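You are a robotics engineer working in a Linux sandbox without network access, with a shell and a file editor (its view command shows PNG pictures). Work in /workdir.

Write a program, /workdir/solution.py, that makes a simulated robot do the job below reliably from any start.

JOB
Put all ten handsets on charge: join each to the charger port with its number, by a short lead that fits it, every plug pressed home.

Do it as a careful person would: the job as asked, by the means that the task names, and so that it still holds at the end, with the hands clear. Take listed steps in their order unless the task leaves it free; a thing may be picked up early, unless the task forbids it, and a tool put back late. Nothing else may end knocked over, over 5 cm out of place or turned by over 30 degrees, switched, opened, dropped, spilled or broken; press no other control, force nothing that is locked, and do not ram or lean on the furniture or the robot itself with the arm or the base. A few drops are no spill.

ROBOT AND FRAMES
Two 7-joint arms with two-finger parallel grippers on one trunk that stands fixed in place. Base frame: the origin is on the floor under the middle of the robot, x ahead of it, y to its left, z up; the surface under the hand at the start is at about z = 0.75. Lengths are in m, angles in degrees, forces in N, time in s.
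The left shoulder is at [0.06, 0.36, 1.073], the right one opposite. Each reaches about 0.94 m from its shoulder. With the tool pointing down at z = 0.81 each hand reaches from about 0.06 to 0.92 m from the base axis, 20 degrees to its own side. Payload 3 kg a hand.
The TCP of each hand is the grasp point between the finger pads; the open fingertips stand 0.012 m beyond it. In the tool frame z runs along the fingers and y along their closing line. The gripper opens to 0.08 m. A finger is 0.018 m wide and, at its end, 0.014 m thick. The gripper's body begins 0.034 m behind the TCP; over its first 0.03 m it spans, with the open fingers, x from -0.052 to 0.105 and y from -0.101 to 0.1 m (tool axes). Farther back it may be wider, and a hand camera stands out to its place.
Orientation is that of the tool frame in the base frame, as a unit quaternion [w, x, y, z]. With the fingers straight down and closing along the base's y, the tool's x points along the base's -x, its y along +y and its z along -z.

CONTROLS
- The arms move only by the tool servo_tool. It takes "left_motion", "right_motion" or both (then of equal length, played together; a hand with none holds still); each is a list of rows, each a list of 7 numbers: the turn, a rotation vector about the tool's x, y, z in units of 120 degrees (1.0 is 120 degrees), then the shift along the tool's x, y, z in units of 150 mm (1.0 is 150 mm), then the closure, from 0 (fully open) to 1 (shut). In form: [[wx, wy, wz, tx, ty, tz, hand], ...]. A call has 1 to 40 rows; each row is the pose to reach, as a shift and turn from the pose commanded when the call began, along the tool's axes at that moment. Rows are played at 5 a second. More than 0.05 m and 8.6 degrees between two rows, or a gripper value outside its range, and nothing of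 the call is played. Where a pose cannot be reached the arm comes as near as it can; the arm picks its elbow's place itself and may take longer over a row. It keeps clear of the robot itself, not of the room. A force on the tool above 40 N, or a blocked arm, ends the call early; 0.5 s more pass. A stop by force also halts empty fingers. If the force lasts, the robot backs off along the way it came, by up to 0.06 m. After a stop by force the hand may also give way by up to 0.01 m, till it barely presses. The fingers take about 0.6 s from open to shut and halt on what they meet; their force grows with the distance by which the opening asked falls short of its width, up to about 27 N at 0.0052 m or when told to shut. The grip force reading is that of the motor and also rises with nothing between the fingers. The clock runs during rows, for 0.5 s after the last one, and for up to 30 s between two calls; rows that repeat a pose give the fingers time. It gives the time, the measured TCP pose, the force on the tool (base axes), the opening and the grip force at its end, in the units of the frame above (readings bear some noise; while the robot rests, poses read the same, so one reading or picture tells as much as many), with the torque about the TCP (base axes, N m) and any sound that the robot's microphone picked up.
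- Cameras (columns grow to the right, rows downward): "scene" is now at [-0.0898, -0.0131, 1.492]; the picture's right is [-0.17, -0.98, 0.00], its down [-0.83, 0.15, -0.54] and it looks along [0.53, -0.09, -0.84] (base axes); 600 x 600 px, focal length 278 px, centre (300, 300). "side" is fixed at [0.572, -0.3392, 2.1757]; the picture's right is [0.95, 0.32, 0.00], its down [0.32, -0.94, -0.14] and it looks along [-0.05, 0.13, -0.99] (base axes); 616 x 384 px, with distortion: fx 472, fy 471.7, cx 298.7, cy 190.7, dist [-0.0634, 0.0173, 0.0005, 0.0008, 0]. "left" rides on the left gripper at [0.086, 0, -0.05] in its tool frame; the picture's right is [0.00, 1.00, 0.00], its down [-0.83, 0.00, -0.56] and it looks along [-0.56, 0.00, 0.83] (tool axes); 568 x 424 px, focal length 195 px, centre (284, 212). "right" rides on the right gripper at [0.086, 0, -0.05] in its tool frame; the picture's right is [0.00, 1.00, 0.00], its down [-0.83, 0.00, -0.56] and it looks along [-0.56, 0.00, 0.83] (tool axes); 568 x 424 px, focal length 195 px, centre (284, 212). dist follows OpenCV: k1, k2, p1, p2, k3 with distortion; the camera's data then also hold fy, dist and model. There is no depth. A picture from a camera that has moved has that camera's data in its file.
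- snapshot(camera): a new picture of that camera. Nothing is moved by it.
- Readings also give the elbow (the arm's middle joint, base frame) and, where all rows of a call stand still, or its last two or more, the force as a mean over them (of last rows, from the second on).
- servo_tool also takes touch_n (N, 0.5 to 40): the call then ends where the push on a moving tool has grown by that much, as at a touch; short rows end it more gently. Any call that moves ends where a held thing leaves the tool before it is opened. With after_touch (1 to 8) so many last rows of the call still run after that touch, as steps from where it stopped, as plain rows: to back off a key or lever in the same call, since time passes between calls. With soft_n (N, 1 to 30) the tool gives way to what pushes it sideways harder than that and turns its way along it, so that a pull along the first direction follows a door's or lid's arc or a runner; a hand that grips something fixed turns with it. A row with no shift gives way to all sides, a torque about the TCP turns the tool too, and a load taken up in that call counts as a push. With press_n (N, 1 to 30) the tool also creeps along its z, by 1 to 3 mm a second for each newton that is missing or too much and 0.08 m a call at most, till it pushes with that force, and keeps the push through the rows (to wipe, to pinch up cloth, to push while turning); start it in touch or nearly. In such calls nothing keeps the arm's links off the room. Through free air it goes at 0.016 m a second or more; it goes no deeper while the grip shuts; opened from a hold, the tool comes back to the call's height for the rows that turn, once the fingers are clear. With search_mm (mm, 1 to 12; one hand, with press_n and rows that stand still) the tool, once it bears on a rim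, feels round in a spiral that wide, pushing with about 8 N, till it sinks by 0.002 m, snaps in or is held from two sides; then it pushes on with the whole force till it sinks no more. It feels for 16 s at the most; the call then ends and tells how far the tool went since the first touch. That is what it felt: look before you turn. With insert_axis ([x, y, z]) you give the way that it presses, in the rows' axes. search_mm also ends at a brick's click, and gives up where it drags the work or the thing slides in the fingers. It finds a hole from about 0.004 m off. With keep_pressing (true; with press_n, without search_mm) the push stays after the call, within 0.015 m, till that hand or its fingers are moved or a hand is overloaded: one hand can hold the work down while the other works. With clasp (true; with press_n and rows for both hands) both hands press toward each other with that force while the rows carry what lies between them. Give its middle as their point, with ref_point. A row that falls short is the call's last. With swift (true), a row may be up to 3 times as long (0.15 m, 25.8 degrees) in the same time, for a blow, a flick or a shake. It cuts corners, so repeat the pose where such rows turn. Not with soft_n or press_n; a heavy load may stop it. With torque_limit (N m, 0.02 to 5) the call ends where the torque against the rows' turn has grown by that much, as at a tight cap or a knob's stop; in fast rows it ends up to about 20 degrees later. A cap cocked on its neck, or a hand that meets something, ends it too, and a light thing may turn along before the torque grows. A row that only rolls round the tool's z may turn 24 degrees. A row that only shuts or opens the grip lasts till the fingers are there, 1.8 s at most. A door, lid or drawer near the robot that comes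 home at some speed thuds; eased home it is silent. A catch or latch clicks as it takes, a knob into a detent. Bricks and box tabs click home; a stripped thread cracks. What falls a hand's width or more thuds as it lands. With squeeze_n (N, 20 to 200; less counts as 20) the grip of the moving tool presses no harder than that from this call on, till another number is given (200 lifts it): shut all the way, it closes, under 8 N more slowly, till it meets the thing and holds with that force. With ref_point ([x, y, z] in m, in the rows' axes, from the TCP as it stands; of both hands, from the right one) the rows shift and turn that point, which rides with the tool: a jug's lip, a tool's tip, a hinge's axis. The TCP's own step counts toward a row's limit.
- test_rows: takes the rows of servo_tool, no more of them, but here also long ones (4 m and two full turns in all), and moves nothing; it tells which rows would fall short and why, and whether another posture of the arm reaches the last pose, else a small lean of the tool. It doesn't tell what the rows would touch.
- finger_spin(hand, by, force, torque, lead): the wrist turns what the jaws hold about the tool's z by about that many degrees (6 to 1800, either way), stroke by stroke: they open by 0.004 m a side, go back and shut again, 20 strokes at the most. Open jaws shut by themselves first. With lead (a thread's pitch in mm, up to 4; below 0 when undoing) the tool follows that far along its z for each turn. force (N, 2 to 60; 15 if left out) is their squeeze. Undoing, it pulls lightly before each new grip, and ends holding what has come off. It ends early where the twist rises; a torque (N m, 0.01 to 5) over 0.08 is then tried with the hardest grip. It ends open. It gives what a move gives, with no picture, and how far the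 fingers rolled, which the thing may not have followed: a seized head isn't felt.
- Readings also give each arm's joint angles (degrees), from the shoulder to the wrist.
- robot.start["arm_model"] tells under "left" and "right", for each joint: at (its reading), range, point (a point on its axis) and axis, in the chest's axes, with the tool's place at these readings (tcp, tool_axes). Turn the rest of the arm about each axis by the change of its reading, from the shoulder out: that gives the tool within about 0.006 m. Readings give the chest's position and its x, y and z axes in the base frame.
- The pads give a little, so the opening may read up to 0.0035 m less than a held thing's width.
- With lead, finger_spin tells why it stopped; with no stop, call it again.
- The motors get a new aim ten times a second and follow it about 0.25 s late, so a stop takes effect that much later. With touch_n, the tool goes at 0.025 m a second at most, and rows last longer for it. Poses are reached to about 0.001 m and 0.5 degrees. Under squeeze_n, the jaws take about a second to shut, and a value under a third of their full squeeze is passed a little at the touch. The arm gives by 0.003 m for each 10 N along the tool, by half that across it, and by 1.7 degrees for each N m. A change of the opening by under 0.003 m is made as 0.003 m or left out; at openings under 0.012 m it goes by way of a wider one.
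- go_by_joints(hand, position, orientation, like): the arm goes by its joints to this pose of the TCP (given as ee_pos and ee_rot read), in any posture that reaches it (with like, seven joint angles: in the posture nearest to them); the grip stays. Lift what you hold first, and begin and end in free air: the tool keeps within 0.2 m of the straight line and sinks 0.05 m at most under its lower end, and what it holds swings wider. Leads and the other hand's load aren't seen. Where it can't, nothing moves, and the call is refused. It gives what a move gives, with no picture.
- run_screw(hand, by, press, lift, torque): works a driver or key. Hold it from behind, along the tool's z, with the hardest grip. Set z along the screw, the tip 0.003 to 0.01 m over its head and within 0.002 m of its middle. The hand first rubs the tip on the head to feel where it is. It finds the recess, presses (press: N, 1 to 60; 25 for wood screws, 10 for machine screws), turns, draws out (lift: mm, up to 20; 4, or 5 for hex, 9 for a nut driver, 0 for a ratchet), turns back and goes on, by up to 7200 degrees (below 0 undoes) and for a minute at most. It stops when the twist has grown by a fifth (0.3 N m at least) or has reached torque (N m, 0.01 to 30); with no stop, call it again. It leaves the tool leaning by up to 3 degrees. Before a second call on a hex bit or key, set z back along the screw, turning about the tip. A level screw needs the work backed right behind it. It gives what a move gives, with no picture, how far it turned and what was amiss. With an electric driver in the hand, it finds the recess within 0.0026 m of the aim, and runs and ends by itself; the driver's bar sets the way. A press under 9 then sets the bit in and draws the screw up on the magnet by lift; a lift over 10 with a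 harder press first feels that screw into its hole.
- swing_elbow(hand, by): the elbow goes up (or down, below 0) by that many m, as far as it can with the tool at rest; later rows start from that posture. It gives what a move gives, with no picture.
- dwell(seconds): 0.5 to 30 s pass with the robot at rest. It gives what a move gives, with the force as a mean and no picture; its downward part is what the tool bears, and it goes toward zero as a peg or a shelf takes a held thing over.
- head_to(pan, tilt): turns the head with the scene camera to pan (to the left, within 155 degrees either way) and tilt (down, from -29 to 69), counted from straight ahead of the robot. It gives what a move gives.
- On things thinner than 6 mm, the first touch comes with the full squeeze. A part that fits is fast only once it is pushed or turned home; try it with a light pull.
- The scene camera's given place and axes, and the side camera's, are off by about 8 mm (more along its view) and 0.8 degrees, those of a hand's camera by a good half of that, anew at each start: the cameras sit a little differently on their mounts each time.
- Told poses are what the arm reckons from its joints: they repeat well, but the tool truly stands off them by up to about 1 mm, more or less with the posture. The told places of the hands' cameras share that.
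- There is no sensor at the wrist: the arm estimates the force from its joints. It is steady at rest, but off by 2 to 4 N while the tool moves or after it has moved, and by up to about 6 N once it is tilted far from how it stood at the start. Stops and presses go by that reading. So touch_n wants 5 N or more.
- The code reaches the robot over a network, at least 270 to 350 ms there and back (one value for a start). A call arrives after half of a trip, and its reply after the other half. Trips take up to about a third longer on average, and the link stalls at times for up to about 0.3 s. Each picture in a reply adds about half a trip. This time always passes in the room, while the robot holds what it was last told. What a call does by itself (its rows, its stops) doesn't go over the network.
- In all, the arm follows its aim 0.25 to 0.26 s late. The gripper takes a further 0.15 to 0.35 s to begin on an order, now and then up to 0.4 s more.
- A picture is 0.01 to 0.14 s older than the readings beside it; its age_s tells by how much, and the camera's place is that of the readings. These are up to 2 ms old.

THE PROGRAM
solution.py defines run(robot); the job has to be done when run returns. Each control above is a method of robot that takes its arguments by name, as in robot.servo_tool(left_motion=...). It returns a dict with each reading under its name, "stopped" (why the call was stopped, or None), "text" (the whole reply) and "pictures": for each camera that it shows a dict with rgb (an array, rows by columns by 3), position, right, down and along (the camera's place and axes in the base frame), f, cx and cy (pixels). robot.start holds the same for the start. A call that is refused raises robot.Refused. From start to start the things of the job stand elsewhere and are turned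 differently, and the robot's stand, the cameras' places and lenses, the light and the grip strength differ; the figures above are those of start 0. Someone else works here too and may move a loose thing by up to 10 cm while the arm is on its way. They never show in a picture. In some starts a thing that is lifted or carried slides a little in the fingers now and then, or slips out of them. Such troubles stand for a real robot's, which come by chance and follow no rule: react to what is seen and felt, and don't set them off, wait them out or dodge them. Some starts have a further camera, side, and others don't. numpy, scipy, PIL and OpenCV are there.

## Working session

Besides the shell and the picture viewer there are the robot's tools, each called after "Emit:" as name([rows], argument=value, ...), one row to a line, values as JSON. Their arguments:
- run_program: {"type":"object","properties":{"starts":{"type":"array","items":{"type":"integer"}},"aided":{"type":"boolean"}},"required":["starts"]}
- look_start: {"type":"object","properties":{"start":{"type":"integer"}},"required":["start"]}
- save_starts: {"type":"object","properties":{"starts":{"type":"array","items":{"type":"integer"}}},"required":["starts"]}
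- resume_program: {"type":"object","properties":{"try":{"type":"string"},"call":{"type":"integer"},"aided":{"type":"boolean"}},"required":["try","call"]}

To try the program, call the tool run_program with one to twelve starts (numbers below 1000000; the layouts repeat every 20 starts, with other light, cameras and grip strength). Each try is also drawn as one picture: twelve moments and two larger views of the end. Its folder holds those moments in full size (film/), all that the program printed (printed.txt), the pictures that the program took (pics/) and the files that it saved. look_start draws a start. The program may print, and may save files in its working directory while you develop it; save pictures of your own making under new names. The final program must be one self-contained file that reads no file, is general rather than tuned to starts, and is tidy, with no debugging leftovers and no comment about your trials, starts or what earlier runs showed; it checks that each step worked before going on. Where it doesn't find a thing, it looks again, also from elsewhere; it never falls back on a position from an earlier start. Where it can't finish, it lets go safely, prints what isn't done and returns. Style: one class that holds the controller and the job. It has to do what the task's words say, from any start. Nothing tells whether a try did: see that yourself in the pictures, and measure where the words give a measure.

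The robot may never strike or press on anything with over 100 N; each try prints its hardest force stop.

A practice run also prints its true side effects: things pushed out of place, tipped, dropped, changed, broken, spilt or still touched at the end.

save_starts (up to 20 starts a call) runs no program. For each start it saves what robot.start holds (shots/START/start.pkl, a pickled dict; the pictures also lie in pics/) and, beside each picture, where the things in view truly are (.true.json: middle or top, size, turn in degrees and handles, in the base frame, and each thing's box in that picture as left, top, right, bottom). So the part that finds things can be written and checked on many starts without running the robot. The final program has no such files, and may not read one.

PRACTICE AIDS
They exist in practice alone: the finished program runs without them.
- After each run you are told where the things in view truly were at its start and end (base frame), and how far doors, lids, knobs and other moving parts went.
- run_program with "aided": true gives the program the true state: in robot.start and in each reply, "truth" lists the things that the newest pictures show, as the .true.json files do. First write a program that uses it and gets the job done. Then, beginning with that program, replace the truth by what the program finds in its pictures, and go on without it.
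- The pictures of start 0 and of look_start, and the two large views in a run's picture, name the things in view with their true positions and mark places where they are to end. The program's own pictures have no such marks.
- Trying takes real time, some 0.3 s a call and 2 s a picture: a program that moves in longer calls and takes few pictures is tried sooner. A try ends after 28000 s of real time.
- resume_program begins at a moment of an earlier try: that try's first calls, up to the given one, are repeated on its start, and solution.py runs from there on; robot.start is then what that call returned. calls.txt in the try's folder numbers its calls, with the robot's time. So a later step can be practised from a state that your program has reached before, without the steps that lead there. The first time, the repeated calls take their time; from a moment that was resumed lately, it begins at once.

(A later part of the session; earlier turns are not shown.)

```bash
cd /workdir; cat src/a_*.py src/b_*.py
```

```text
"""Put ten handsets on charge, each joined to the charger port with its number.

A lead is fetched to the clear strip in front of the charger. Each of its plugs is then picked up by one
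hand, passed to the other so that it points along the fingers, and pressed home. Lengths are in m.
"""
from contextlib import suppress
from itertools import takewhile
from types import SimpleNamespace as Thing

import cv2
import numpy as np
from scipy.optimize import least_squares
from scipy.spatial.transform import Rotation

HANDS = ('left', 'right')
OTHER = {'left': 'right', 'right': 'left'}
SIDE = {'left': 1, 'right': -1}
X, Y, Z = np.eye(3)

TABLE = 0.75                    # height of the table top
COUNT, PITCH = 10, 0.038        # ports and rack slots, both numbered from the left
PORT_Z = 0.779                  # height of the charger's top
SOCKET_BACK = 0.077             # the handsets' sockets lie this far behind the ports
SOCKET_Z = {'white': 0.902, 'black': 0.874}     # by the colour of the lead that fits
HOLES = {'wide': (0.0125, 0.005), 'white': (0.009, 0.004), 'black': (0.0036, 0.0036)}     # along x and y

# Plugs: length, width and thickness of the body, then of the metal tip.
PLUGS = {'wide': (0.024, 0.016, 0.008, 0.009, 0.012, 0.0045),
         'white': (0.021, 0.012, 0.0065, 0.007, 0.0083, 0.0025),
         'black': (0.024, 0.011, 0.008, 0.009, 0.003, 0.003)}

COLOURS = ('white', 'black')
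CABLE_STEP = 0.005

# The bench as seen from the middle of the row of ports (x back, y left, z from the floor), and boxes on it.
FRONT, BACK, RIGHT, LEFT = -0.191, 0.268, -0.505, 0.48
STATION = np.array([[[-0.028, -0.216, 0], [0.022, 0.216, PORT_Z]],          # charger
                    [[0.025, -0.211, 0], [0.13, 0.211, 0.757]],             # rack's foot
                    [[0.03, -0.195, 0], [0.13, 0.195, 0.812]],              # rack
                    [[0.04, -0.18, 0], [0.114, 0.18, 0.904]]])              # handsets
WALLS = np.array([[[BACK, -2, 0], [2, 2, 3]], [[-2, -2, 0], [2, RIGHT, 3]], [[FRONT, LEFT + 0.04, 0], [2, 2, 0.95]]])
STANDING_PLUGS = np.array([[[-0.01, -0.178, 0], [0.01, 0.178, 0.815]], [[0.068, -0.178, 0], [0.086, 0.178, 0.935]]])
# Zones of the bench: the hand that looks, its camera's place and lean, and two corners.
ZONES = {'front': ('right', (-0.1, 0.1, 1.02), -20, (FRONT, -0.15), (-0.02, 0.36)),
         'left front': ('left', (-0.07, 0.28, 1.01), -20, (FRONT, 0.1), (0.11, LEFT)),
         'right front': ('right', (-0.07, -0.28, 1.01), -20, (FRONT, RIGHT), (0.11, -0.1)),
         'left back': ('left', (0.1, 0.28, 1.0), 0, (0.04, 0.05), (BACK, LEFT)),
         'right back': ('right', (0.1, -0.28, 1.0), 0, (0.04, RIGHT), (BACK, -0.05))}
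STRIP = -0.115                  # the middle of the clear strip before the charger
HIGH = 1.06                     # an empty hand passes over everything at this height
CARRY = 1.09                    # a lead hangs clear of the table from this height

OPEN, PINCH = 0.08, 0.032
GRIP_AHEAD = 0.002              # a plug is picked up with the pads' middle this far ahead of its body
HAND_BOXES = np.array([[[-0.03, -0.102, -0.092], [0.03, 0.102, -0.034]],    # body, in the tool frame
                       [[-0.052, -0.03, -0.09], [-0.03, 0.03, -0.045]],     # its back
                       [[0.03, -0.02, -0.085], [0.11, 0.02, -0.04]],        # camera
                       [[-0.05, -0.05, -0.33], [0.05, 0.05, -0.092]]])      # wrist
CAMERA_AT = np.array([0.086, 0.0, -0.05])       # a hand's camera, in its tool frame
MOUNT_SPREAD = np.array([0.005, 0.005, 0.008, 0.008, 0.008, 0.008])     # how far it may be off, in m and radians
PADS_AT = np.array([[-0.0046, -0.0476, 0.0048], [-0.0046, 0.0476, 0.0048]])     # the open fingers' dark pads


# ---------------------------------------------------------------- geometry

def unit(v):
    v = np.asarray(v, float)
    return v / np.linalg.norm(v)


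def wound(degrees, middle=0):
    """The same angle, within half a turn of middle."""
    return (degrees - middle + 180) % 360 - 180 + middle


def heading(degrees):
    return np.array([np.cos(np.radians(degrees)), np.sin(np.radians(degrees)), 0.0])


def frame(z, x):
    """The tool orientation with the fingers along z and the camera's side toward x."""
    z = unit(z)
    x = unit(np.asarray(x, float) - z * np.dot(x, z))
    return np.column_stack([x, np.cross(z, x), z])


def angle_between(R, S):
    return np.degrees(np.arccos(np.clip((np.trace(R.T @ S) - 1) / 2, -1, 1)))


def grid(*axes):
    return np.stack(np.meshgrid(*axes, indexing='ij'), -1).reshape(-1, len(axes))


def tool(yaw, lean=0.0):
    """Fingers down with the camera's side toward the heading yaw; lean tips the wrist toward that side."""
    side = heading(yaw)
    return frame(-Z * np.cos(np.radians(lean)) - side * np.sin(np.radians(lean)), side)


def camera_pose(eye, yaw, lean):
    R = tool(yaw, lean)
    return np.asarray(eye, float) - R @ CAMERA_AT, R


def pinch_pose(point, yaw, lean):
    """The pose with the fingertips just over the table on both sides of a point."""
    R = tool(yaw, lean)
    p = np.r_[point[:2], 0] - R[:, 2] * 0.008
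    return at_height((p, R), TABLE + 0.0012 - 0.012 * R[2, 2] + 0.009 * abs(R[2, 0]))


def taking_way(pose, held):
    """The way of the hand that takes a plug over from one at this pose. It comes in with its camera's side
    foremost, so that the cable leaves it on that side. A wide plug is taken by its flats, with the kink of its
    cable bending away from the camera."""
    p, R = pose
    along = R[:, 0]
    camera, aside, lean = (-held.bend * R[:, 1], 0.045, np.radians(20)) if held.kind == 'wide' else (R[:, 2], 0.02, 0)
    S = frame(along * np.cos(lean) - camera * np.sin(lean), camera)
    take = p + R @ held.face - along * PLUGS[held.kind][0] / 2 - S[:, 2] * 0.012
    return [(take - along * 0.09 - camera * aside, S), (take - along * 0.012 - camera * aside, S, 0.025),
            (take - along * 0.012, S, 0.012), (take, S, 0.005)]


def holds(kind, opening):
    """Whether fingers at this opening can be holding the body of a plug of this kind."""
    _, width, thick, *_ = PLUGS[kind]
    return thick - 0.0016 < opening < np.hypot(width, thick) + 0.0004


def by_edges(kind, opening):
    """Whether fingers at this opening hold a plug by its narrow edges rather than by its flats."""
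    _, width, thick, *_ = PLUGS[kind]
    return opening > (width + thick) / 2 - 0.0006


def pinch_at(point, yaw, half, side=0, skew=0, lean=0):
    """A grip on something of this half width that lies along yaw on the bench; side 180 has the camera behind."""
    askew = np.radians(abs(skew))
    reach = max(half + 0.0045, 0.0052 / np.cos(askew)) + 0.009 * np.tan(askew)
    return Thing(pose=pinch_pose(point, yaw + side + skew, lean), opening=min(2 * reach, OPEN), side=side, lean=lean,
                 across=heading(yaw + 90), half=half)


def raised(pose, by):
    return pose[0] + Z * by, pose[1]


def at_height(pose, z):
    return raised(pose, z - pose[0][2])


def box_points(low, high, spacing=0.02):
    return grid(*[np.linspace(a, b, int((b - a) / spacing) + 2) for a, b in zip(low, high)])


def gap(points, boxes):
    """The least distance from the points to the boxes; below 0 where a point lies inside one."""
    beyond = np.maximum(boxes[:, None, 0] - points, points - boxes[:, None, 1])
    return (np.linalg.norm(np.maximum(beyond, 0), axis=2) + np.minimum(beyond.max(2), 0)).min(initial=1.0)


def hidden(eye, points, boxes):
    """Which points lie behind one of the boxes, as seen from eye."""
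    ends = (boxes[:, :, None] - eye) / (points - eye + 1e-9)
    return (ends.min(1).max(2).clip(0) < ends.max(1).min(2).clip(max=1)).any(0)

# ---------------------------------------------------------------- vision

def project(view, points):
    q = (np.asarray(points) - view.p) @ view.R
    return q[..., :2] / np.maximum(q[..., 2:], 1e-3) * view.f + view.c


def remounted(view, mount):
    """The view as it truly is, given its camera's shift and turn from the told place."""
    p, R = view.told
    return Thing(**{**vars(view), 'p': p + R @ mount[:3], 'R': R @ Rotation.from_rotvec(mount[3:]).as_matrix()})


def sample(image, pixels, border=0):
    flat = np.asarray(pixels, np.float32).reshape(-1, 2)
    padded = np.resize(flat, (-(-len(flat) // 1024), 1024, 2))
    values = cv2.remap(image, padded, None, cv2.INTER_LINEAR, borderValue=(border,) * 4)
    return values.reshape(-1, *image.shape[2:])[:len(flat)].reshape(pixels.shape[:-1] + image.shape[2:])


def find_pads(rgb):
    """Pixel centres of the two dark finger pads against a plain ground, or None."""
    grey = cv2.GaussianBlur(rgb.astype(np.float32).mean(2), (0, 0), 0.7)
    top, blobs, square = 245, [], np.ones((5, 5))
    for left, right in ((120, 250), (318, 448)):
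        window = grey[top:372, left:right]
        smooth = cv2.blur(window, (15, 15))
        core = np.unravel_index(smooth.argmin(), smooth.shape)
        dark = window < 0.6 * smooth[core] + 0.4 * np.median(window)
        labels = cv2.connectedComponents(cv2.morphologyEx(dark.astype(np.uint8), cv2.MORPH_OPEN, square))[1]
        blob = cv2.morphologyEx((labels == labels[core]).astype(np.uint8), cv2.MORPH_CLOSE, square)
        rows, columns = np.nonzero(blob)
        blobs.append((columns.mean() + left, rows.mean() + top, len(rows)))
    (u0, v0, n0), (u1, v1, n1) = blobs
    sound = abs(v0 - v1) < 6 and abs(n0 - n1) < 0.15 * n0 and 0.033 < n0 / (u1 - u0) ** 2 < 0.056
    return np.array([[u0, v0], [u1, v1]]) if sound else None


def plan_view(view, low, high, z, step):
    """The picture laid flat on the plane at height z: rows run along x, columns along y."""
    xs, ys = np.arange(low[0], high[0], step), np.arange(low[1], high[1], step)
    points = grid(xs, ys, [z]).reshape(len(xs), len(ys), 3)
    pixels = project(view, points).astype(np.float32)
    rgb = cv2.remap(view.rgb, pixels, None, cv2.INTER_CUBIC)
    seen = cv2.remap(view.clear, pixels, None, cv2.INTER_NEAREST) > 0
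    return Thing(rgb=rgb, seen=seen, points=points, low=np.array(low[:2], float), step=step, eye=view.p)


def at(plan, image, points, border=0):
    return sample(image, ((points[..., :2] - plan.low) / plan.step)[..., ::-1], border)


def mark_leads(plan):
    """Give the plan its marks: how white, how black and how unlike the table each point is."""
    rgb = plan.rgb.copy()
    rgb[~plan.seen] = np.median(rgb[plan.seen], 0)
    scale = plan.step / 0.002
    ground = cv2.medianBlur(cv2.resize(rgb, None, fx=scale, fy=scale, interpolation=cv2.INTER_AREA), 29)
    ground = np.log(cv2.resize(ground.astype(np.float32), rgb.shape[1::-1]) + 8)
    change = np.log(cv2.GaussianBlur(rgb.astype(np.float32), (0, 0), 0.6) + 8) - ground
    bluer = change[..., 2] - change[..., :2].mean(2)
    black = np.clip((np.clip(bluer, 0, 0.3) * 0.8 - change.mean(2) - 0.3) / 0.45, 0, 1)
    light = np.clip((change[..., 2] + 0.2) / 0.2, 0, 1)
    reach = np.ones((round(0.025 / plan.step) | 1,) * 2)
    peak = cv2.dilate(cv2.GaussianBlur(bluer * light * plan.seen, (0, 0), 0.0012 / plan.step), reach)
    neutral = np.clip((bluer / np.clip(cv2.blur(peak, reach.shape), 0.09, 0.3) - 0.25) / 0.5, 0, 1)
    white = neutral * light
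    plan.marks = np.dstack([white, black, np.maximum(neutral, black)]) * plan.seen[..., None].astype(np.float32)


def plug_pattern(kind, on_edge, colour):
    """Sample points (along, across; from the middle of the body) and their weight for each mark. Seen aslant, a
    plug shows its sides: so also how far each point then moves outward, and how high over the middle it lies."""
    length, width, thick, tip, tip_width, tip_thick = np.array(PLUGS[kind]) * 1000
    if on_edge:
        width, thick, tip_width, tip_thick = thick, width, tip_thick, tip_width
    end, half, tip_half, own = length / 2, width / 2, tip_width / 2, COLOURS.index(colour)

    def band(u0, u1, v0, v1, mark, weight, spread, lift=(0, 0)):
        us = np.linspace(u0, u1, max(2, round((u1 - u0) / 3.5) + 1))
        vs = np.linspace(v0, v1, max(2, round((v1 - v0) / 2.5) + 1))
        points = grid(us, np.r_[-vs, vs])
        weights = np.tile(np.eye(3)[mark] * weight / len(points), (len(points), 1))
        return points / 1000, weights, np.sign(points) * spread / 2000, np.ones_like(points) * lift / 2000

    parts = [band(1 - end, end - 1, 0.5, half - 0.7, own, 0.35, (0, 0), (thick, thick)),
             band(1 - end, end - 1, half - 2, half - 0.7, own, 0.3, (0, thick), (thick, 0)),
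             band(0.7 - end, 2.5 - end, 0.5, half - 0.7, own, 0.08, (thick, 0)),
             band(-end - 22, -end - 1, 0.1, 0.7, own, 0.15, (0, 0)),
             band(end + 1, end + tip - 0.7, 0.1, max(tip_half - 1, 0.3), 2, 0.12, (tip_thick, 0)),
             band(-end, end, half + 0.7, half + 3, own, -0.6, (0, thick)),
             band(-end - 6, -end - 0.7, 3.5, max(half, 5), own, -0.3, (thick, 0)),
             band(-end - 22, -end - 8, 4.5, 7, own, -0.1, (0, 0)),
             band(end + tip + 0.7, end + tip + 4, 0.1, half, own, -0.25, (tip_thick, 0)),
             band(end + 0.7, end + tip, tip_half + 1.5, half + 2, own, -0.1, (thick, tip_thick))]
    return [np.vstack(column) for column in zip(*parts)]


def placed(poses, offsets):
    """Where points given along and across a thing lie, for each of its poses (x, y, heading in degrees)."""
    c, s = np.cos(np.radians(poses[:, 2:])), np.sin(np.radians(poses[:, 2:]))
    u, v = offsets[..., 0], offsets[..., 1]
    return np.stack([poses[:, :1] + c * u - s * v, poses[:, 1:2] + s * u + c * v], -1)


def shapes_of(colours, wide=True):
    return [(kind, on_edge, colour) for colour in colours for kind in [colour] + ['wide'] * wide
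            for on_edge in (False, True)]


def find_plugs(plan, shapes, least=0.5):
    """The plugs of these shapes (kind, on edge, colour) in a marked plan, best match first."""
    found = []
    stride, size = round(0.003 / plan.step), round(0.005 / plan.step) | 1
    for kind, on_edge, colour in shapes:
        offsets, weights, spread, lift = plug_pattern(kind, on_edge, colour)
        height = PLUGS[kind][1 if on_edge else 2] / 2

        def rate(poses):
            slant = (poses[:, :2] - plan.eye[:2]) / (plan.eye[2] - TABLE)
            own_slant = placed(np.c_[0 * slant, -poses[:, 2]], slant[:, None])
            points = placed(poses, offsets + spread * np.abs(own_slant) + lift * own_slant)
            points = points + slant[:, None] * (height + TABLE - plan.points[0, 0, 2])
            return at(plan, plan.marks, points).reshape(len(poses), -1) @ weights.ravel()

        solid = cv2.blur(plan.marks[..., COLOURS.index(colour)], (size, size))[::stride, ::stride]
        seeds = plan.points[::stride, ::stride][solid > 0.55][:1500, :2]
        if not len(seeds):
            continue
        poses = [np.c_[seeds, np.full(len(seeds), yaw)] for yaw in range(0, 360, 15)]
        poses, scores = np.vstack(poses), np.concatenate([rate(p) for p in poses])
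        for _ in range(16):
            if not len(poses) or scores.max() < least - 0.15:
                break
            pose = poses[scores.argmax()]
            far = np.linalg.norm(poses[:, :2] - pose[:2], axis=1) > 0.008
            poses, scores = poses[far], scores[far]
            trials = [pose, pose + [0, 0, 180]]
            for reach in (1.5, 1.5, 0.7, 0.3):
                moves = grid(*[np.arange(-2, 3)] * 3) * [0.001, 0.001, 3] * reach
                trials = [(t + moves)[rate(t + moves).argmax()] for t in trials]
            results = rate(np.array(trials))
            x, y, yaw = trials[results.argmax()]
            middle = np.array([x, y, TABLE + height])
            found.append(Thing(kind=kind, on_edge=on_edge, colour=colour, score=results.max(), yaw=yaw % 360,
                               middle=middle, face=middle + heading(yaw) * PLUGS[kind][0] / 2, plan=plan))
    kept = []
    for plug in sorted(found, key=lambda p: -p.score):
        if plug.score > least and all(np.linalg.norm(plug.middle - k.middle) > 0.011 for k in kept):
            plug.cable = follow_cable(plan, plug)
            kept.append(plug)
    return kept


def follow_cable(plan, plug):
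    """Poses (x, y, heading) every CABLE_STEP along the cable from a plug's rear, as far as it can be followed."""
    mark = np.ascontiguousarray(plan.marks[..., COLOURS.index(plug.colour)])
    ahead = np.arange(1, 7) * 0.002
    line, flanks = grid(ahead, [0]), grid(ahead, [-0.005, 0.005])
    rear = plug.middle - heading(plug.yaw) * (PLUGS[plug.kind][0] / 2 + 0.004)
    pose, path, misses = np.array([*rear[:2], plug.yaw + 180]), [], 0
    bends = np.arange(-30, 31, 5)
    while len(path) < 45 and misses < 3:
        poses = pose + np.outer(bends, [0, 0, 1])
        scores = at(plan, mark, placed(poses, line)).mean(1) - 0.5 * at(plan, mark, placed(poses, flanks)).mean(1)
        best = (scores - 0.004 * np.abs(bends)).argmax()
        pose = poses[best] + heading(poses[best, 2]) * CABLE_STEP
        misses = misses + 1 if scores[best] < 0.22 else 0
        path.append(pose)
    return np.reshape(path[:len(path) - misses], (-1, 3))


def bend_of(plug):
    """1 where the kink half way along a plug's cable turns left, as one follows it from the plug; else -1."""
    headings = np.r_[plug.yaw + 180, plug.cable[:34, 2]]
    return 1 if headings[-1] > headings[int(0.55 * (len(headings) - 1))] else -1


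def clutter(plan, grip):
    """How much lies under the open fingers at a grip, or between them beside what they are to take."""
    p, R = grip.pose
    across = np.arange(0.0005, grip.opening / 2 + 0.018, 0.001)
    offsets = grid(np.arange(-0.011, 0.0115, 0.001), np.r_[-across[::-1], across], [0.008])
    own = (abs(offsets[:, 1]) < grip.opening / 2 + 0.001) & (abs(offsets @ R.T @ grip.across) < grip.half + 0.005)
    marks = (at(plan, plan.marks, p + offsets @ R.T)[:, 2] * ~own).reshape(23, -1)
    return 14 * max(0, cv2.blur(marks, (4, 4)).max() - 0.4) + np.clip(marks - 0.3, 0, 1).sum() / 31


def table_likeness(plan):
    """1 where the plan is about as light and as yellow as the table, 0 where it is far darker or greyer."""
    log = np.log(cv2.GaussianBlur(plan.rgb.astype(np.float32), (0, 0), 1.0) + 8)
    light, yellow = log.mean(2), log[..., :2].mean(2) - log[..., 2]
    ahead = plan.seen & (np.abs(plan.points[..., :2] - [0.48, -0.1]) < [0.2, 0.35]).all(2)
    table = ahead & (light > np.median(light[ahead]))
    return np.minimum(np.clip((light - np.median(light[table]) + 0.8) / 0.35, 0, 1),
                      np.clip((yellow - np.median(yellow[table]) + 0.18) / 0.1, 0, 1))


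def find_charger(view):
    """Rough (x, y, heading in degrees) of the middle of the row of ports: a dark bar on the light table."""
    plan = plan_view(view, (0.1, -0.7), (0.9, 0.5), (TABLE + PORT_Z) / 2, 0.002)
    light = table_likeness(plan)
    end = PITCH * (COUNT - 1) / 2 + 0.025
    along, deep = np.linspace(-end + 0.01, end - 0.01, 16), [-0.02, -0.008, 0.004]
    pairs = [(grid([-0.045, -0.034], along), grid([-0.022, 0.008], along))]
    pairs += [(grid(deep, [s * (end + 0.006), s * (end + 0.03)]), grid(deep, [s * (end - 0.006), s * (end - 0.03)]))
              for s in (-1, 1)]

    def rate(poses):
        steps = np.array([at(plan, light, placed(poses, outer)).mean(1) - at(plan, light, placed(poses, inner)).mean(1)
                          for outer, inner in pairs])
        return steps.min(0) + 0.5 * steps.mean(0)

    poses = grid(np.arange(0.3, 0.7, 0.006), np.arange(-0.35, 0.15, 0.008), np.arange(-12, 13, 3))
    poses = poses[rate(poses).argmax()] + grid(*[np.arange(-4, 5)] * 3) * [0.0015, 0.002, 0.5]
    scores = rate(poses)
    return poses[scores.argmax()] if scores.max() > 0.7 else None


def hole_plan(view, low, high, z, kind):
    """A plan whose score tells how much darker a hole of this kind would be there than each of its four sides."""
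    plan = plan_view(view, low, high, z, 0.0004)
    light = np.log(plan.rgb.max(2).astype(np.float32) + 12)
    half_x, half_y = np.array(HOLES[kind]) / 2
    x, y = np.meshgrid(*[np.arange(-24, 25) * plan.step] * 2, indexing='ij')

    def mean(area):
        return cv2.filter2D(light, -1, area.astype(np.float32) / area.sum())

    sides = [mean((s * u > a) & (s * u < a + 0.0016) & (np.abs(v) < b))
             for u, v, a, b in ((x, y, half_x, 0.7 * half_y), (y, x, half_y, 0.8 * half_x)) for s in (-1, 1)]
    inside = mean((np.abs(x) < half_x - 0.0004) & (np.abs(y) < half_y - 0.0005))
    score = 0.6 * np.min(sides, 0) + 0.4 * np.mean(sides, 0) - inside
    plan.score = cv2.GaussianBlur(score, (0, 0), 1.5) * plan.seen
    return plan


def best_hole(plan, point, reach):
    """The best scoring point of a hole plan within reach of point, and its score (0 on the window's border)."""
    offsets = grid(*[np.linspace(-reach, reach, 41)] * 2)
    scores = at(plan, plan.score, point[:2] + offsets)
    offset = offsets[scores.argmax()]
    return np.r_[point[:2] + offset, plan.points[0, 0, 2]], scores.max() * (np.abs(offset).max() < reach)


def port_row():
    return np.c_[np.zeros(COUNT), PITCH * ((COUNT - 1) / 2 - np.arange(COUNT))]


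def find_ports(view, rough):
    """Sightings (index, point) of the charger's ports near a rough (x, y, heading)."""
    plan = hole_plan(view, rough[:2] - [0.08, 0.22], rough[:2] + [0.08, 0.22], PORT_Z, 'wide')
    blurred = cv2.GaussianBlur(np.clip(plan.score, 0, 0.3), (0, 0), 2)
    poses = rough + grid(np.arange(-0.012, 0.0125, 0.001), np.arange(-0.018, 0.0185, 0.001), np.arange(-5, 5.1, 0.25))
    rows = placed(poses, port_row())
    row = rows[at(plan, blurred, rows).sum(1).argmax()]
    holes = [best_hole(plan, point, 0.003) for point in row]
    return [(i, point) for i, (point, score) in enumerate(holes) if score > 0.08]
```

```bash
cd /workdir; cat src/c_*.py src/d_*.py
```

```text
# ---------------------------------------------------------------- arms

HAND_POINTS = np.vstack([box_points(*box) for box in HAND_BOXES])


def finger_points(opening):
    return grid([-0.009, 0.009], np.outer([-1, 1], opening / 2 + np.array([0, 0.016])).ravel(), [-0.03, -0.01, 0.012])


def arm_chain(model, chest, side):
    axes = np.array(model['axis'], float)
    return Thing(side=side, at=np.radians(model['at']), limits=np.array(model['range'], float),
                 points=np.array(model['point']) + chest, axes=axes / np.linalg.norm(axes, axis=1)[:, None],
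                 tcp=np.array(model['tcp']) + chest, R=np.array(model['tool_axes'], float).T)


def forward(arm, q):
    """The tool's pose, and each joint's point and axis, at the joint angles q (radians)."""
    R, t, points, axes = np.eye(3), np.zeros(3), [], []
    for point, axis, change in zip(arm.points, arm.axes, q - arm.at):
        points.append(R @ point + t)
        axes.append(R @ axis)
        R = R @ cv2.Rodrigues(axis * change)[0]
        t = points[-1] - R @ point
    return R @ arm.tcp + t, R @ arm.R, np.array(points), np.array(axes)


def swing(arm, p):
    """How far the arm is swung toward the other one when its tool is at p, in degrees."""
    return np.degrees(np.arctan2(arm.side * (arm.points[0, 1] - p[1]), p[0] - arm.points[0, 0]))


def tilt_and_yaw(arm, pose):
    """The tool's tilt (a rotation vector) and its camera's heading, wound the way that the wrist must wind."""
    p, R = pose
    tilt = Rotation.align_vectors([R[:, 2]], [-Z])[0]
    x, y, _ = tilt.inv().apply(R[:, 0])
    return np.r_[tilt.as_rotvec(), wound(np.degrees(np.arctan2(y, x)), arm.side * (135 - swing(arm, p)))]


def posture(arm, pose):
    """The elbow-up joint angles (degrees) and joint points for a tool pose, or None where there are none."""
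    p, R = pose
    swung = swing(arm, p)
    q = np.radians([0.8 * swung, 0, 0.2 * swung, 130, 0, 55, arm.side * tilt_and_yaw(arm, pose)[3] - 180 + swung])
    for _ in range(25):
        tcp, axes_now, points, axes = forward(arm, q)
        miss = np.r_[p - tcp, 0.3 * cv2.Rodrigues(R @ axes_now.T)[0].ravel()]
        if np.linalg.norm(miss) < 5e-4:
            return wound(np.degrees(q), arm.limits.mean(1)), points
        J = np.vstack([np.cross(axes, tcp - points).T, 0.3 * axes.T])
        step = J.T @ np.linalg.solve(J @ J.T + 2e-4 * np.eye(6), miss)
        q = q + step * min(1, 0.4 / np.abs(step).max())
    return None


def route(arm, start, via, end, step=0.046):
    """Evenly spaced poses from start through the points via to end, turning the way that the wrist allows."""
    points = np.array([start[0], *via, end[0]])
    gone = np.r_[0, np.cumsum(np.linalg.norm(np.diff(points, axis=0), axis=1))]
    first, last = tilt_and_yaw(arm, start), tilt_and_yaw(arm, end)
    degrees = np.linalg.norm(np.r_[np.degrees(last - first)[:3], last[3] - first[3]])
    way = []
    for share in np.linspace(0, 1, int(max(gone[-1] / step, degrees / 7.6)) + 2)[1:]:
        *tilt, yaw = first + (last - first) * share
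        way.append((np.array([np.interp(share * gone[-1], gone, column) for column in points.T]),
                    Rotation.from_rotvec(tilt).as_matrix() @ tool(yaw)))
    return way


class Setback(Exception):
    """A step didn't work; the job may try it again."""


class ChargingJob:
    """The controller of both arms, and the job that they do."""

    def __init__(self, robot):
        self.robot = robot
        self.state = dict(robot.start)
        chest = np.array(self.state['chest position'])
        self.arms = {hand: arm_chain(self.state['arm_model'][hand], chest, SIDE[hand]) for hand in HANDS}
        self.opening = {hand: OPEN for hand in HANDS}
        self.held = {hand: None for hand in HANDS}
        self.mount = {hand: np.zeros(6) for hand in HANDS}      # each camera's true place, less the told one
        self.origin, self.yaw = np.zeros(3), 0.0                # of the station's frame
        self.slots = []
        self.loose = {}                                         # plugs by the zone that they were last seen in
        self.changed = set(ZONES)                               # zones that want a new look
        self.tried = []                                         # (plug's place, pose) of grips that came to nothing

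    # ------------------------------------------------------------ controller

    def call(self, control, **arguments):
        reply = getattr(self.robot, control)(**arguments)
        self.state.update(reply)
        return reply

    def pose(self, hand):
        w, x, y, z = self.state[hand + '_ee_rot']
        return np.array(self.state[hand + '_ee_pos'], float), Rotation.from_quat([x, y, z, w]).as_matrix()

    def width(self, hand):
        return self.state[hand + '_gripper_width']

    def row(self, hand, p, R):
        p0, R0 = self.pose(hand)
        spin = np.degrees(Rotation.from_matrix(R0.T @ R).as_rotvec()) / 120
        return [float(v) for v in (*spin, *(R0.T @ (p - p0) / 0.15), 1 - self.opening[hand] / OPEN)]

    def trace(self, hand, way):
        """One pose for each row along straight lines through the poses of way."""
        poses = [self.pose(hand)]
        for p, R, *slow in way:
            p0, R0 = poses[-1]
            spin = Rotation.from_matrix(R0.T @ R).as_rotvec()
            count = int(max(np.linalg.norm(p - p0) / min([0.047, *slow]), angle_between(R0, R) / 8.3)) + 1
            poses += [(p0 + (p - p0) * i / count, R0 @ Rotation.from_rotvec(spin * i / count).as_matrix())
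                      for i in range(1, count + 1)]
        return poses[1:]

    def move(self, ways, strict=True, **guard):
        """Move each hand through its poses (p, R), or (p, R, length of a row) for a slower stretch."""
        traces = {hand: self.trace(hand, way) for hand, way in ways.items()}
        length = max(map(len, traces.values()))
        traces = {hand: poses + poses[-1:] * (length - len(poses)) for hand, poses in traces.items()}
        while length:
            count = min(length, 40)
            for hand, poses in traces.items():
                turned = [angle_between(self.pose(hand)[1], R) > 160 for _, R in poses[:count]]
                count = max(1, turned.index(True)) if any(turned) else count
            self.play({hand: poses[:count] for hand, poses in traces.items()}, **guard)
            for hand, poses in traces.items():
                if not self.stands_at(hand, poses[count - 1]):
                    self.play({hand: self.trace(hand, [(*poses[count - 1], 0.03)])[:40]}, **guard)
                if not self.stands_at(hand, poses[count - 1]):
                    if strict:
                        raise Setback(f'the {hand} hand fell short of its aim')
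                    return
            traces, length = {hand: poses[count:] for hand, poses in traces.items()}, length - count

    def play(self, traces, **guard):
        reply = self.call('servo_tool', **guard, **{hand + '_motion': [self.row(hand, *pose) for pose in poses]
                                                    for hand, poses in traces.items()})
        if reply['stopped']:
            raise Setback(reply['stopped'])

    def stands_at(self, hand, pose):
        p, R = self.pose(hand)
        return np.linalg.norm(p - pose[0]) < 0.02 and angle_between(R, pose[1]) < 6

    def grip(self, hand, opening):
        self.opening[hand] = opening
        self.move({hand: [self.pose(hand)]})
        return self.width(hand)

    def within_reach(self, hand, pose):
        """The pose, or the nearest one that the arm can take toward the middle of its reach."""
        outward = (pose[0] - self.arms[hand].points[0]) * [1, 1, 0]
        poses = ((pose[0] + (0.5 * unit(outward) - outward) * share, pose[1]) for share in np.arange(0, 0.7, 0.05))
        return next((near for near in poses if self.strain(hand, near) < 0.6), pose)

    def above(self, hand, pose):
        """The poses that lead up from this one to where the hand is over everything, with room to turn."""
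        top = pose if pose[0][2] > HIGH - 0.01 else self.within_reach(hand, at_height(pose, HIGH))
        u, v, z = self.local(top[0])
        poses = [pose, top, (self.place(min(u, BACK - 0.14), max(v, RIGHT + 0.14), z), pose[1])]
        return [pose] + [now for before, now in zip(poses, poses[1:]) if np.linalg.norm(now[0] - before[0]) > 0.01]

    def swing_to(self, hand, pose):
        """Go to a pose through free air by the joints, which also brings the elbow up."""
        found = posture(self.arms[hand], pose)
        x, y, z, w = Rotation.from_matrix(pose[1]).as_quat().tolist()
        try:
            reply = self.call('go_by_joints', hand=hand, position=pose[0].tolist(), orientation=[w, x, y, z],
                              **({'like': found[0].tolist()} if found else {}))
            if reply['stopped']:
                raise Setback(reply['stopped'])
        except self.robot.Refused:
            self.move({hand: route(self.arms[hand], self.pose(hand), [], pose)})

    def park(self, hand):
        pose = np.array([0.36, SIDE[hand] * 0.4, 1.4]), tool(SIDE[hand] * 130)
        if np.linalg.norm(self.pose(hand)[0] - pose[0]) > 0.03:
            rise = self.above(hand, self.pose(hand))[1:]
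            if rise:
                self.move({hand: rise}, strict=False)
            self.swing_to(hand, pose)

    def raise_elbow(self, hand):
        """Long turns of the wrist let the elbow sag aside; on the next way down or up it would swing right round."""
        found = posture(self.arms[hand], self.pose(hand))
        if found and found[0][1] < 20 and abs(self.state[hand + '_joint angles'][2] - found[0][2]) > 20:
            self.swing_to(hand, self.pose(hand))

    def travel(self, hand, pose):
        """Bring an empty hand to a pose: up, over everything, and down."""
        self.park(OTHER[hand])
        rise, descent = self.above(hand, self.pose(hand)), self.above(hand, pose)[::-1]
        self.move({hand: rise[1:] + route(self.arms[hand], rise[-1], [], descent[0])})
        self.raise_elbow(hand)
        if descent[1:]:
            self.move({hand: descent[1:]})

    def look(self, hand):
        picture = self.call('snapshot', camera=hand)['pictures'][hand]
        told = np.array(picture['position']), np.column_stack([picture['right'], picture['down'], picture['along']])
        view = remounted(Thing(rgb=picture['rgb'], f=picture['f'], c=np.array([picture['cx'], picture['cy']]) - 0.5,
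                               told=told, hand=hand, tool=self.pose(hand)), self.mount[hand])
        p, R = view.tool
        fingertips = project(view, p + R @ [0.011, 0, 0.013])[1]
        view.clear = np.zeros(view.rgb.shape[:2], np.uint8)
        view.clear[2:int(fingertips) - 2, 2:-2] = 1
        return view

    # ------------------------------------------------------------ the station

    def place(self, u, v, z):
        """A point of the station's frame, in the base frame."""
        return self.origin + heading(self.yaw) * u + heading(self.yaw + 90) * v + Z * z

    def local(self, points):
        return (points - self.origin) @ np.column_stack([heading(self.yaw), heading(self.yaw + 90), Z])

    def sight_pads(self):
        """Where each camera sees its own finger pads, held up before the wall."""
        sightings = {}
        for x, z, lean in ((0.36, 1.33, 0), (0.4, 1.4, 20), (0.33, 1.25, -15)):
            hands = [hand for hand in HANDS if hand not in sightings]
            if hands:
                poses = {hand: (np.array([x, SIDE[hand] * 0.36, z]), tool(180, lean)) for hand in hands}
                self.move({hand: route(self.arms[hand], self.pose(hand), [], poses[hand]) for hand in hands})
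            for hand in hands:
                view = self.look(hand)
                pixels = find_pads(view.rgb)
                if pixels is not None:
                    sightings[hand] = view, pixels
        return list(sightings.values())

    def calibrate(self, pads, ports):
        """Fit the cameras' mounts and the station's frame to the sightings of pads and ports."""
        def misses(x):
            mounts = dict(zip(HANDS, x[3:].reshape(2, 6)))
            row = np.c_[placed(x[None, :3], port_row())[0], np.full(COUNT, PORT_Z)]
            parts = [mount / MOUNT_SPREAD for mount in mounts.values()]
            parts += [(project(remounted(view, mounts[view.hand]), view.tool[0] + PADS_AT @ view.tool[1].T) - pixels) / 0.4
                      for view, pixels in pads]
            parts += [(project(remounted(view, mounts[view.hand]), row[indices]) - pixels) / 0.5
                      for view, indices, pixels in ports]
            return np.concatenate([part.ravel() for part in parts])

        x = np.r_[self.origin[:2], self.yaw, self.mount['left'], self.mount['right']]
        x = least_squares(misses, x, loss='soft_l1', x_scale=np.r_[0.01, 0.01, 1, MOUNT_SPREAD, MOUNT_SPREAD]).x
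        self.origin, self.yaw, self.mount = np.r_[x[:2], 0], x[2], dict(zip(HANDS, x[3:].reshape(2, 6)))

    def locate_charger(self):
        for eye in ((0.42, -0.12, 1.15), (0.4, -0.03, 1.18), (0.44, -0.22, 1.2)):
            self.move({'right': route(self.arms['right'], self.pose('right'), [], camera_pose(eye, 180, -20))})
            rough = find_charger(self.look('right'))
            if rough is not None:
                self.origin, self.yaw = np.r_[rough[:2], 0], rough[2]
                return
        raise Setback('the charger was not found')

    def survey(self):
        """Find the station, its ports and the handsets' sockets, and true up the cameras on the way."""
        pads = self.sight_pads()
        self.calibrate(pads, [])
        self.locate_charger()
        views, ports = [], []
        for hand in ('right', 'left'):
            side = SIDE[hand]
            for v, yaw in ((-0.11, 180), (0, 180), (0, 110), (0.12, 180)):
                pose = self.within_reach(hand, camera_pose(self.place(0.03, side * v, 1.025), side * yaw, -15))
                if views and views[-1].hand == hand:
                    self.move({hand: [pose]}, strict=False)
                else:
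                    self.travel(hand, pose)
                view = self.look(hand)
                near = [(i, p) for i, p in find_ports(view, np.r_[self.origin[:2], self.yaw]) if abs(p - view.p)[1] < 0.16]
                if len(near) > 3:
                    ports.append((view, [i for i, _ in near], project(view, [p for _, p in near])))
                views.append(view)
        if len({i for _, indices, _ in ports for i in indices}) < COUNT:
            raise Setback('not all ports were found')
        self.calibrate(pads, ports)
        views = [remounted(view, self.mount[view.hand]) for view in views]
        self.slots = [self.find_slot(views, index, v) for index, (_, v) in enumerate(port_row())]

    def find_slot(self, views, index, v):
        """A port, the socket of the handset with its number, and the colour of the lead that fits that socket."""
        about, options = self.place(SOCKET_BACK, v, 0), []
        for colour in COLOURS:
            holes = [best_hole(hole_plan(view, about - 0.02, about + 0.02, SOCKET_Z[colour], colour), about, 0.005)
                     for view in views if abs(view.p - about)[1] < 0.11]
            holes = [(point, score) for point, score in holes if score > 0.2]
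            if holes:
                options.append((sum(score for _, score in holes), colour, np.median([p for p, _ in holes], 0)))
        if not options:
            raise Setback(f'the socket of handset {index + 1} was not found')
        _, colour, socket = max(options, key=lambda option: option[0])
        return Thing(number=index + 1, v=v, port=self.place(0, v, PORT_Z), socket=socket, colour=colour, ends_in=0)
```

```bash
cd /workdir; sed -n 1,250p src/e_job.py
```

```text
    # ------------------------------------------------------------ finding and taking plugs

    def plugs_in(self, view, low, high, shapes):
        """The plugs that a view shows on the bench between two corners (u, v)."""
        corners = np.array([self.place(u, v, 0) for u in (low[0], high[0]) for v in (low[1], high[1])])
        plan = plan_view(view, corners.min(0), corners.max(0), TABLE + 0.004, 0.001)
        points = self.local(plan.points.reshape(-1, 3))
        bench = (points[:, 0] > FRONT) & (points[:, 0] < BACK - 0.006) & (points[:, 1] > RIGHT + 0.006) & (points[:, 1] < LEFT)
        bench &= ~hidden(self.local(view.p), points, np.vstack([STATION, STANDING_PLUGS]))
        plan.seen &= bench.reshape(plan.seen.shape)
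        if plan.seen.mean() < 0.05:
            return []
        mark_leads(plan)
        return [plug for plug in find_plugs(plan, shapes) if plug.score > (0.66 if plug.on_edge else 0.6)]

    def scan(self, zone, search=0):
        """Look at a zone of the bench; each further search looks from somewhere else."""
        hand, (u, v, z), lean, low, high = ZONES[zone]
        eye = self.place(u + (0, 0.03, -0.02)[search], v + (0, -0.06, 0.06)[search], z)
        self.opening[hand] = PINCH
        self.travel(hand, self.within_reach(hand, camera_pose(eye, 180, lean)))
        self.loose[zone] = self.plugs_in(self.look(hand), low, high, shapes_of(COLOURS))
        self.changed.discard(zone)
        return self.loose[zone]

    def disturb(self, point):
        """Note that leads near this point may have been moved."""
        spot = self.local(point)[:2]
        self.changed |= {zone for zone, (*_, low, high) in ZONES.items()
                         if (spot > np.array(low) - 0.06).all() and (spot < np.array(high) + 0.06).all()}

    def look_closely(self, hand, plug, grip):
        """Bring the hand over a grip and find its plug anew from there, if that shows from there."""
        self.tried.append((plug.middle, None))
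        self.opening[hand] = PINCH
        self.travel(hand, raised(grip.pose, 0.075))
        view, spot = self.look(hand), self.local(plug.middle)[:2]
        plugs = self.plugs_in(view, spot - 0.16, spot + 0.16, shapes_of([plug.colour]))
        plugs = [p for p in plugs if np.linalg.norm(p.middle - plug.middle) < 0.015]
        ends = plug.middle + np.outer([-0.03, 0.025], heading(plug.yaw))
        if not plugs and sample(view.clear, project(view, ends)).all():
            raise Setback('the plug is not where it was seen')
        return plugs[0] if plugs else plug

    def strain(self, hand, pose):
        """0 for a pose that the arm takes with ease, more near a joint's end, infinite out of reach."""
        found = posture(self.arms[hand], pose)
        if found is None or gap(self.local(found[1][3:6]), WALLS) < 0.075:
            return np.inf
        q, limits = found[0], self.arms[hand].limits
        spare = np.minimum(q - limits[:, 0], limits[:, 1] - q) - [0, 0, 0, 5, 0, 0, 0]
        spare = min(spare.min(), q[3] - 22)
        return np.inf if spare < 3 else max(0, 12 - spare) / 10

    def crowding(self, pose, opening=PINCH):
        """0 where a hand has room, more near the station or a finished lead, infinite where it would strike."""
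        p, R = pose
        body, fingers = (self.local(p + points @ R.T) for points in (HAND_POINTS, finger_points(opening)))
        fixed = np.vstack([STATION, WALLS])
        room = gap(body, fixed)
        if body[:, 2].min() < TABLE + 0.01 or room < 0.005 or gap(fingers, fixed) < 0.003:
            return np.inf
        done = [slot for slot in self.slots if slot.ends_in]
        plugs = [[[-0.01, slot.v - 0.006, 0], [0.01, slot.v + 0.006, 0.82]] for slot in done]
        plugs += [[[0.068, slot.v - 0.006, 0], [0.086, slot.v + 0.006, slot.socket[2] + 0.035]] for slot in done]
        loops = [[[-0.012, slot.v - 0.03, 0], [0.09, slot.v + 0.03, 0.98]] for slot in done if slot.ends_in == 2]
        if gap(body, np.reshape(plugs, (-1, 2, 3))) < 0.003:
            return np.inf
        return max(0, 0.018 - room) / 0.006 + max(0, 0.025 - gap(body, np.reshape(loops, (-1, 2, 3)))) / 0.02

    def trouble(self, hand, pose, top, opening=PINCH):
        """How awkward it is to bring a hand straight down to pose from the height top; infinite where it can't."""
        cost = self.crowding(pose, opening)
        return cost + (cost < np.inf and max(self.strain(hand, at_height(pose, z)) for z in (pose[0][2], 0.87, top)))

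    def misgiving(self, plug, grip):
        """The cost of what lies under the fingers, and of having tried this grip before."""
        p, R = grip.pose
        return clutter(plug.plan, grip) + 3 * sum(np.linalg.norm(p - pose[0]) < 0.008 and angle_between(R, pose[1]) < 7
                                                  for _, pose in self.tried if pose)

    def plan_pick(self, hand, plug, top):
        """The cost of the grip that a plug can be passed on from (the front of its body, camera ahead), and that grip."""
        options = []
        for skew in (0, -12, 12, -24, 24):
            grip = pinch_at(plug.face + heading(plug.yaw + skew) * GRIP_AHEAD, plug.yaw, PLUGS[plug.kind][1] / 2, skew=skew)
            options.append((abs(skew) / 12 + self.misgiving(plug, grip) + self.trouble(hand, grip.pose, top), grip))
        return min(options, key=lambda option: option[0])

    def plan_pinch(self, hands, plug, near=None):
        """The cheapest of all grips on a plug or its cable: (cost, hand, grip). Only upright fingers hold a cable."""
        skews = [0, -20, 20, -40, 40]
        options = [(3 * (plug.kind != 'wide') + (skew / 28) ** 2 + abs(lean) / 25,
                    pinch_at(plug.middle, plug.yaw, PLUGS[plug.kind][1] / 2, side, skew, lean))
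                   for side, skew, lean in grid([0, 180], skews + [-52, 52, -62, 62], [0, -12, 10, 18, -28])]
        options += [(3 + 0.05 * i + (skew / 28) ** 2 + abs(lean) / 5,
                     pinch_at(np.r_[plug.cable[i, :2], 0], plug.cable[i, 2] + 180, 0.0035, side, skew, lean))
                    for i in range(3, len(plug.cable) - 2, 2)
                    for side, skew, lean in grid([0, 180], skews + [-55, 55, -69, 69], [0, -10, 10])]
        if near:
            options = [(cost + angle_between(near.pose[1], grip.pose[1]) / 45, grip) for cost, grip in options]
        best = np.inf, None, None
        for cost, grip in sorted(options, key=lambda option: option[0]):
            if cost >= best[0]:
                break
            cost += self.misgiving(plug, grip)
            for hand in hands:
                # Each wrist lays a lead down best with its camera toward its own side.
                total = cost + 0.3 * (SIDE[hand] * self.local(grip.pose[0])[1] < 0) + ((hand == 'left') != (grip.side > 0))
                if total < best[0]:
                    total += self.trouble(hand, grip.pose, CARRY, grip.opening)
                    best = min(best, (total, hand, grip), key=lambda option: option[0])
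        return best

    def pinch(self, hand, plug, grip):
        """Lower the hand to a grip on the bench, and shut it."""
        pose = grip.pose
        self.tried[-1] = plug.middle, pose
        self.opening[hand] = grip.opening
        self.move({hand: route(self.arms[hand], self.pose(hand), [], raised(pose, 0.075)) + [(*raised(pose, 0.02), 0.025)]})
        self.move({hand: [(*raised(pose, 0.003), 0.004), (*pose, 0.002)]}, touch_n=14)
        if np.linalg.norm(self.pose(hand)[0] - pose[0]) > 0.004:
            raise Setback('the fingers did not get down to the bench')
        if self.grip(hand, 0) < 0.0004:
            raise Setback('the fingers shut on nothing')

    def pick(self, hand, plug, top):
        """Take a plug by the front of its body, ready to be passed on."""
        kind, bend = plug.kind, bend_of(plug)
        plug = self.look_closely(hand, plug, self.plan_pick(hand, plug, top)[1])
        cost, grip = self.plan_pick(hand, plug, top)
        if cost > 9:
            raise Setback('the plug cannot be reached as it lies')
        self.pinch(hand, plug, grip)
        (p, R), width = self.pose(hand), self.width(hand)
        height = PLUGS[kind][2 if by_edges(kind, width) else 1]
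        face = np.array([R[:, 0] @ (plug.face - p), 0, p[2] - TABLE - height / 2])
        self.held[hand] = Thing(kind=kind, face=face, along=X, width=width, bend=bend)
        if not holds(kind, width) or kind == 'wide' and width < PLUGS[kind][1] - 0.002:
            raise Setback('the plug does not lie squarely in the fingers')

    def check_hold(self, hand):
        if abs(self.width(hand) - self.held[hand].width) > 0.0015:
            raise Setback('the plug has slipped')

    # ------------------------------------------------------------ carrying leads

    def drawing_way(self, hand, length, slope):
        """The way that draws a lead out from among others, as far as the arm can follow it: away from the station's
        side, forward, and along its front. Lifted on the spot, a lead takes along those that lie across it."""
        p, R = self.pose(hand)
        u, v, z = self.local(p)
        lane = np.sign(v) * np.clip(abs(v), 0.31, 0.38)
        corners = [(u, lane), (STRIP, lane)] if u > 0.03 or u > -0.06 and abs(v) > 0.22 else [(STRIP, 0.8 * v)]
        corners = np.array([(u, v), *corners, (STRIP, -np.sign(v))])
        gone = np.r_[0, np.cumsum(np.linalg.norm(np.diff(corners, axis=0), axis=1))]
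        poses = [(self.place(*(np.interp(s, gone, column) for column in corners.T), min(z + 0.035 + slope * s, CARRY)), R)
                 for s in np.arange(0, length, 0.03)]
        return [(*poses[0], 0.015), *takewhile(lambda pose: self.strain(hand, pose) < 0.8, poses[1:])]

    def carry_to_front(self, hand, pose):
        """Lift a lead and bring it round the station to a pose in front of it."""
        way = self.drawing_way(hand, 0.28, 0.9)
        u, v, _ = self.local(way[-1][0])
        start, via = at_height(way[-1], CARRY), []
        if u > -0.06:
            aside = max(np.sign(v) * max(abs(v), 0.29), RIGHT + 0.14)
            start, via = (self.place(min(u, BACK - 0.14), aside, CARRY), start[1]), [self.place(STRIP, aside, CARRY)]
        way += [(*at_height(way[-1], max(way[-1][0][2], 0.99)), 0.035), (*start, 0.035)]
        self.move({hand: way + route(self.arms[hand], start, via, pose, 0.035)})
        self.raise_elbow(hand)

    def plan_laying(self, hand, lead, grip):
        """Where a hand begins and ends laying a lead along the charger, with the held end clear of other leads."""
        others = [p for plugs in self.loose.values() for p in plugs if np.linalg.norm(p.middle - lead.middle) > 0.015]
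        lying = np.vstack([[[9, 9]]] + [np.vstack([p.face[:2], p.middle[:2], p.cable[:, :2]]) for p in others])
        options = []
        for y, yaw, lean in grid(np.arange(-0.12, 0.13, 0.04), [265, 245, 290], sorted({0, grip.lean})):
            point = self.place(-0.125, 0, 0) * X + Y * y
            cost = abs(yaw - 265) / 50 + max(0, 0.07 - np.linalg.norm(lying - point[:2], axis=1).min()) / 0.01
            options.append((cost + y + abs(lean - grip.lean) / 30, point, self.yaw + yaw, lean))
        best = np.inf, None, None
        for cost, point, yaw, lean in sorted(options, key=lambda option: option[0]):
            if cost >= best[0]:
                break
            end = raised(pinch_pose(point, yaw + grip.side, lean), 0.002 + 0.02 * abs(np.radians(lean - grip.lean)))
            top = self.place(-0.1, self.local(point)[1] + 0.2, CARRY - 0.03)
            start = min(((top, tool(yaw + grip.side + turn, lean)) for turn in (0, -25, 25)), key=lambda pose: self.strain(hand, pose))
            cost += self.trouble('right', pinch_pose(point + heading(yaw) * 0.02, yaw, 0), CARRY)
            best = min(best, (cost + self.trouble(hand, end, 0.9) + self.strain(hand, start), start, end), key=lambda option: option[0])
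        if best[1] is None:
            raise Setback('there is no place to lay the lead')
        return best[1:]

    def fetch(self, plug):
        """Bring a lead by a plug to the front of the station and lay it down along the charger, that plug foremost.
        A lead that can only be had by its cable is just drawn some way along the bench."""
        cost, hand, grip = self.plan_pinch(HANDS, plug)
        seen = self.look_closely(hand, plug, grip)
        new_cost, _, new_grip = self.plan_pinch([hand], seen, grip)
        if new_cost < cost + 3 or np.linalg.norm(seen.middle - plug.middle) > 0.004:
            plug, grip = seen, new_grip
        if grip is None:
            raise Setback('the lead cannot be reached as it lies')
        self.pinch(hand, plug, grip)
        if self.width(hand) < 0.0045:
            self.move({hand: self.drawing_way(hand, 0.19, 0)}, strict=False)
        else:
            start, end = self.plan_laying(hand, plug, grip)
            self.carry_to_front(hand, start)
            self.move({hand: route(self.arms[hand], start, [], raised(end, 0.02), 0.03)})
            with suppress(Setback):     # the lead may meet the bench early
                self.move({hand: [(*end, 0.005)]}, touch_n=14)
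        self.grip(hand, self.width(hand) + 0.013)
        point = self.pose(hand)[0]
        self.disturb(point)
        self.scan(min(ZONES, key=lambda zone: np.linalg.norm(self.local(point) - ZONES[zone][1])))

    def take_lead(self, colour):
        """End with the wide plug of a lead of this colour in the right hand."""
        for _ in range(8):
            plug = self.choose_plug(colour)
            self.disturb(plug.middle)
            if plug.kind == 'wide' and not plug.on_edge and self.plan_pick('right', plug, CARRY)[0] < 3:
                return self.pick('right', plug, CARRY)
            self.fetch(plug)
        raise Setback('no lead could be laid ready')

    def choose_plug(self, colour):
        """A plug of this colour that a hand can get at, from a fresh look. Leads before the charger come first,
        then those on its right, then those on its left, each from the front to the back."""
        def rank(plug):
            u, v, _ = self.local(plug.middle)
            misses = sum(np.linalg.norm(plug.middle - middle) < 0.015 for middle, _ in self.tried)
            unready = plug.kind != 'wide' or plug.on_edge
            place = u - 0.4 + 0.2 * unready if u < 0 and -0.15 < v < 0.2 else u + 0.4 * (v > 0) + 0.8 * unready
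            return place + 0.3 * max(0, misses - 1)

        for search in range(3):
            for _ in range(len(ZONES) + 1):
                seen = [(rank(plug), zone, plug) for zone, plugs in self.loose.items() for plug in plugs
                        if plug.colour == colour]
                seen += [(-1 if zone == 'front' else ZONES[zone][3][0] + 0.4 * ('left' in zone), zone, None)
                         for zone in self.changed if zone == 'front' or zone not in self.loose]
                for _, zone, plug in sorted(seen, key=lambda entry: entry[0]):
                    if zone in self.changed:
                        self.scan(zone, search)
                        break
                    if self.plan_pinch(HANDS, plug)[0] < 15 + 5 * search:
```

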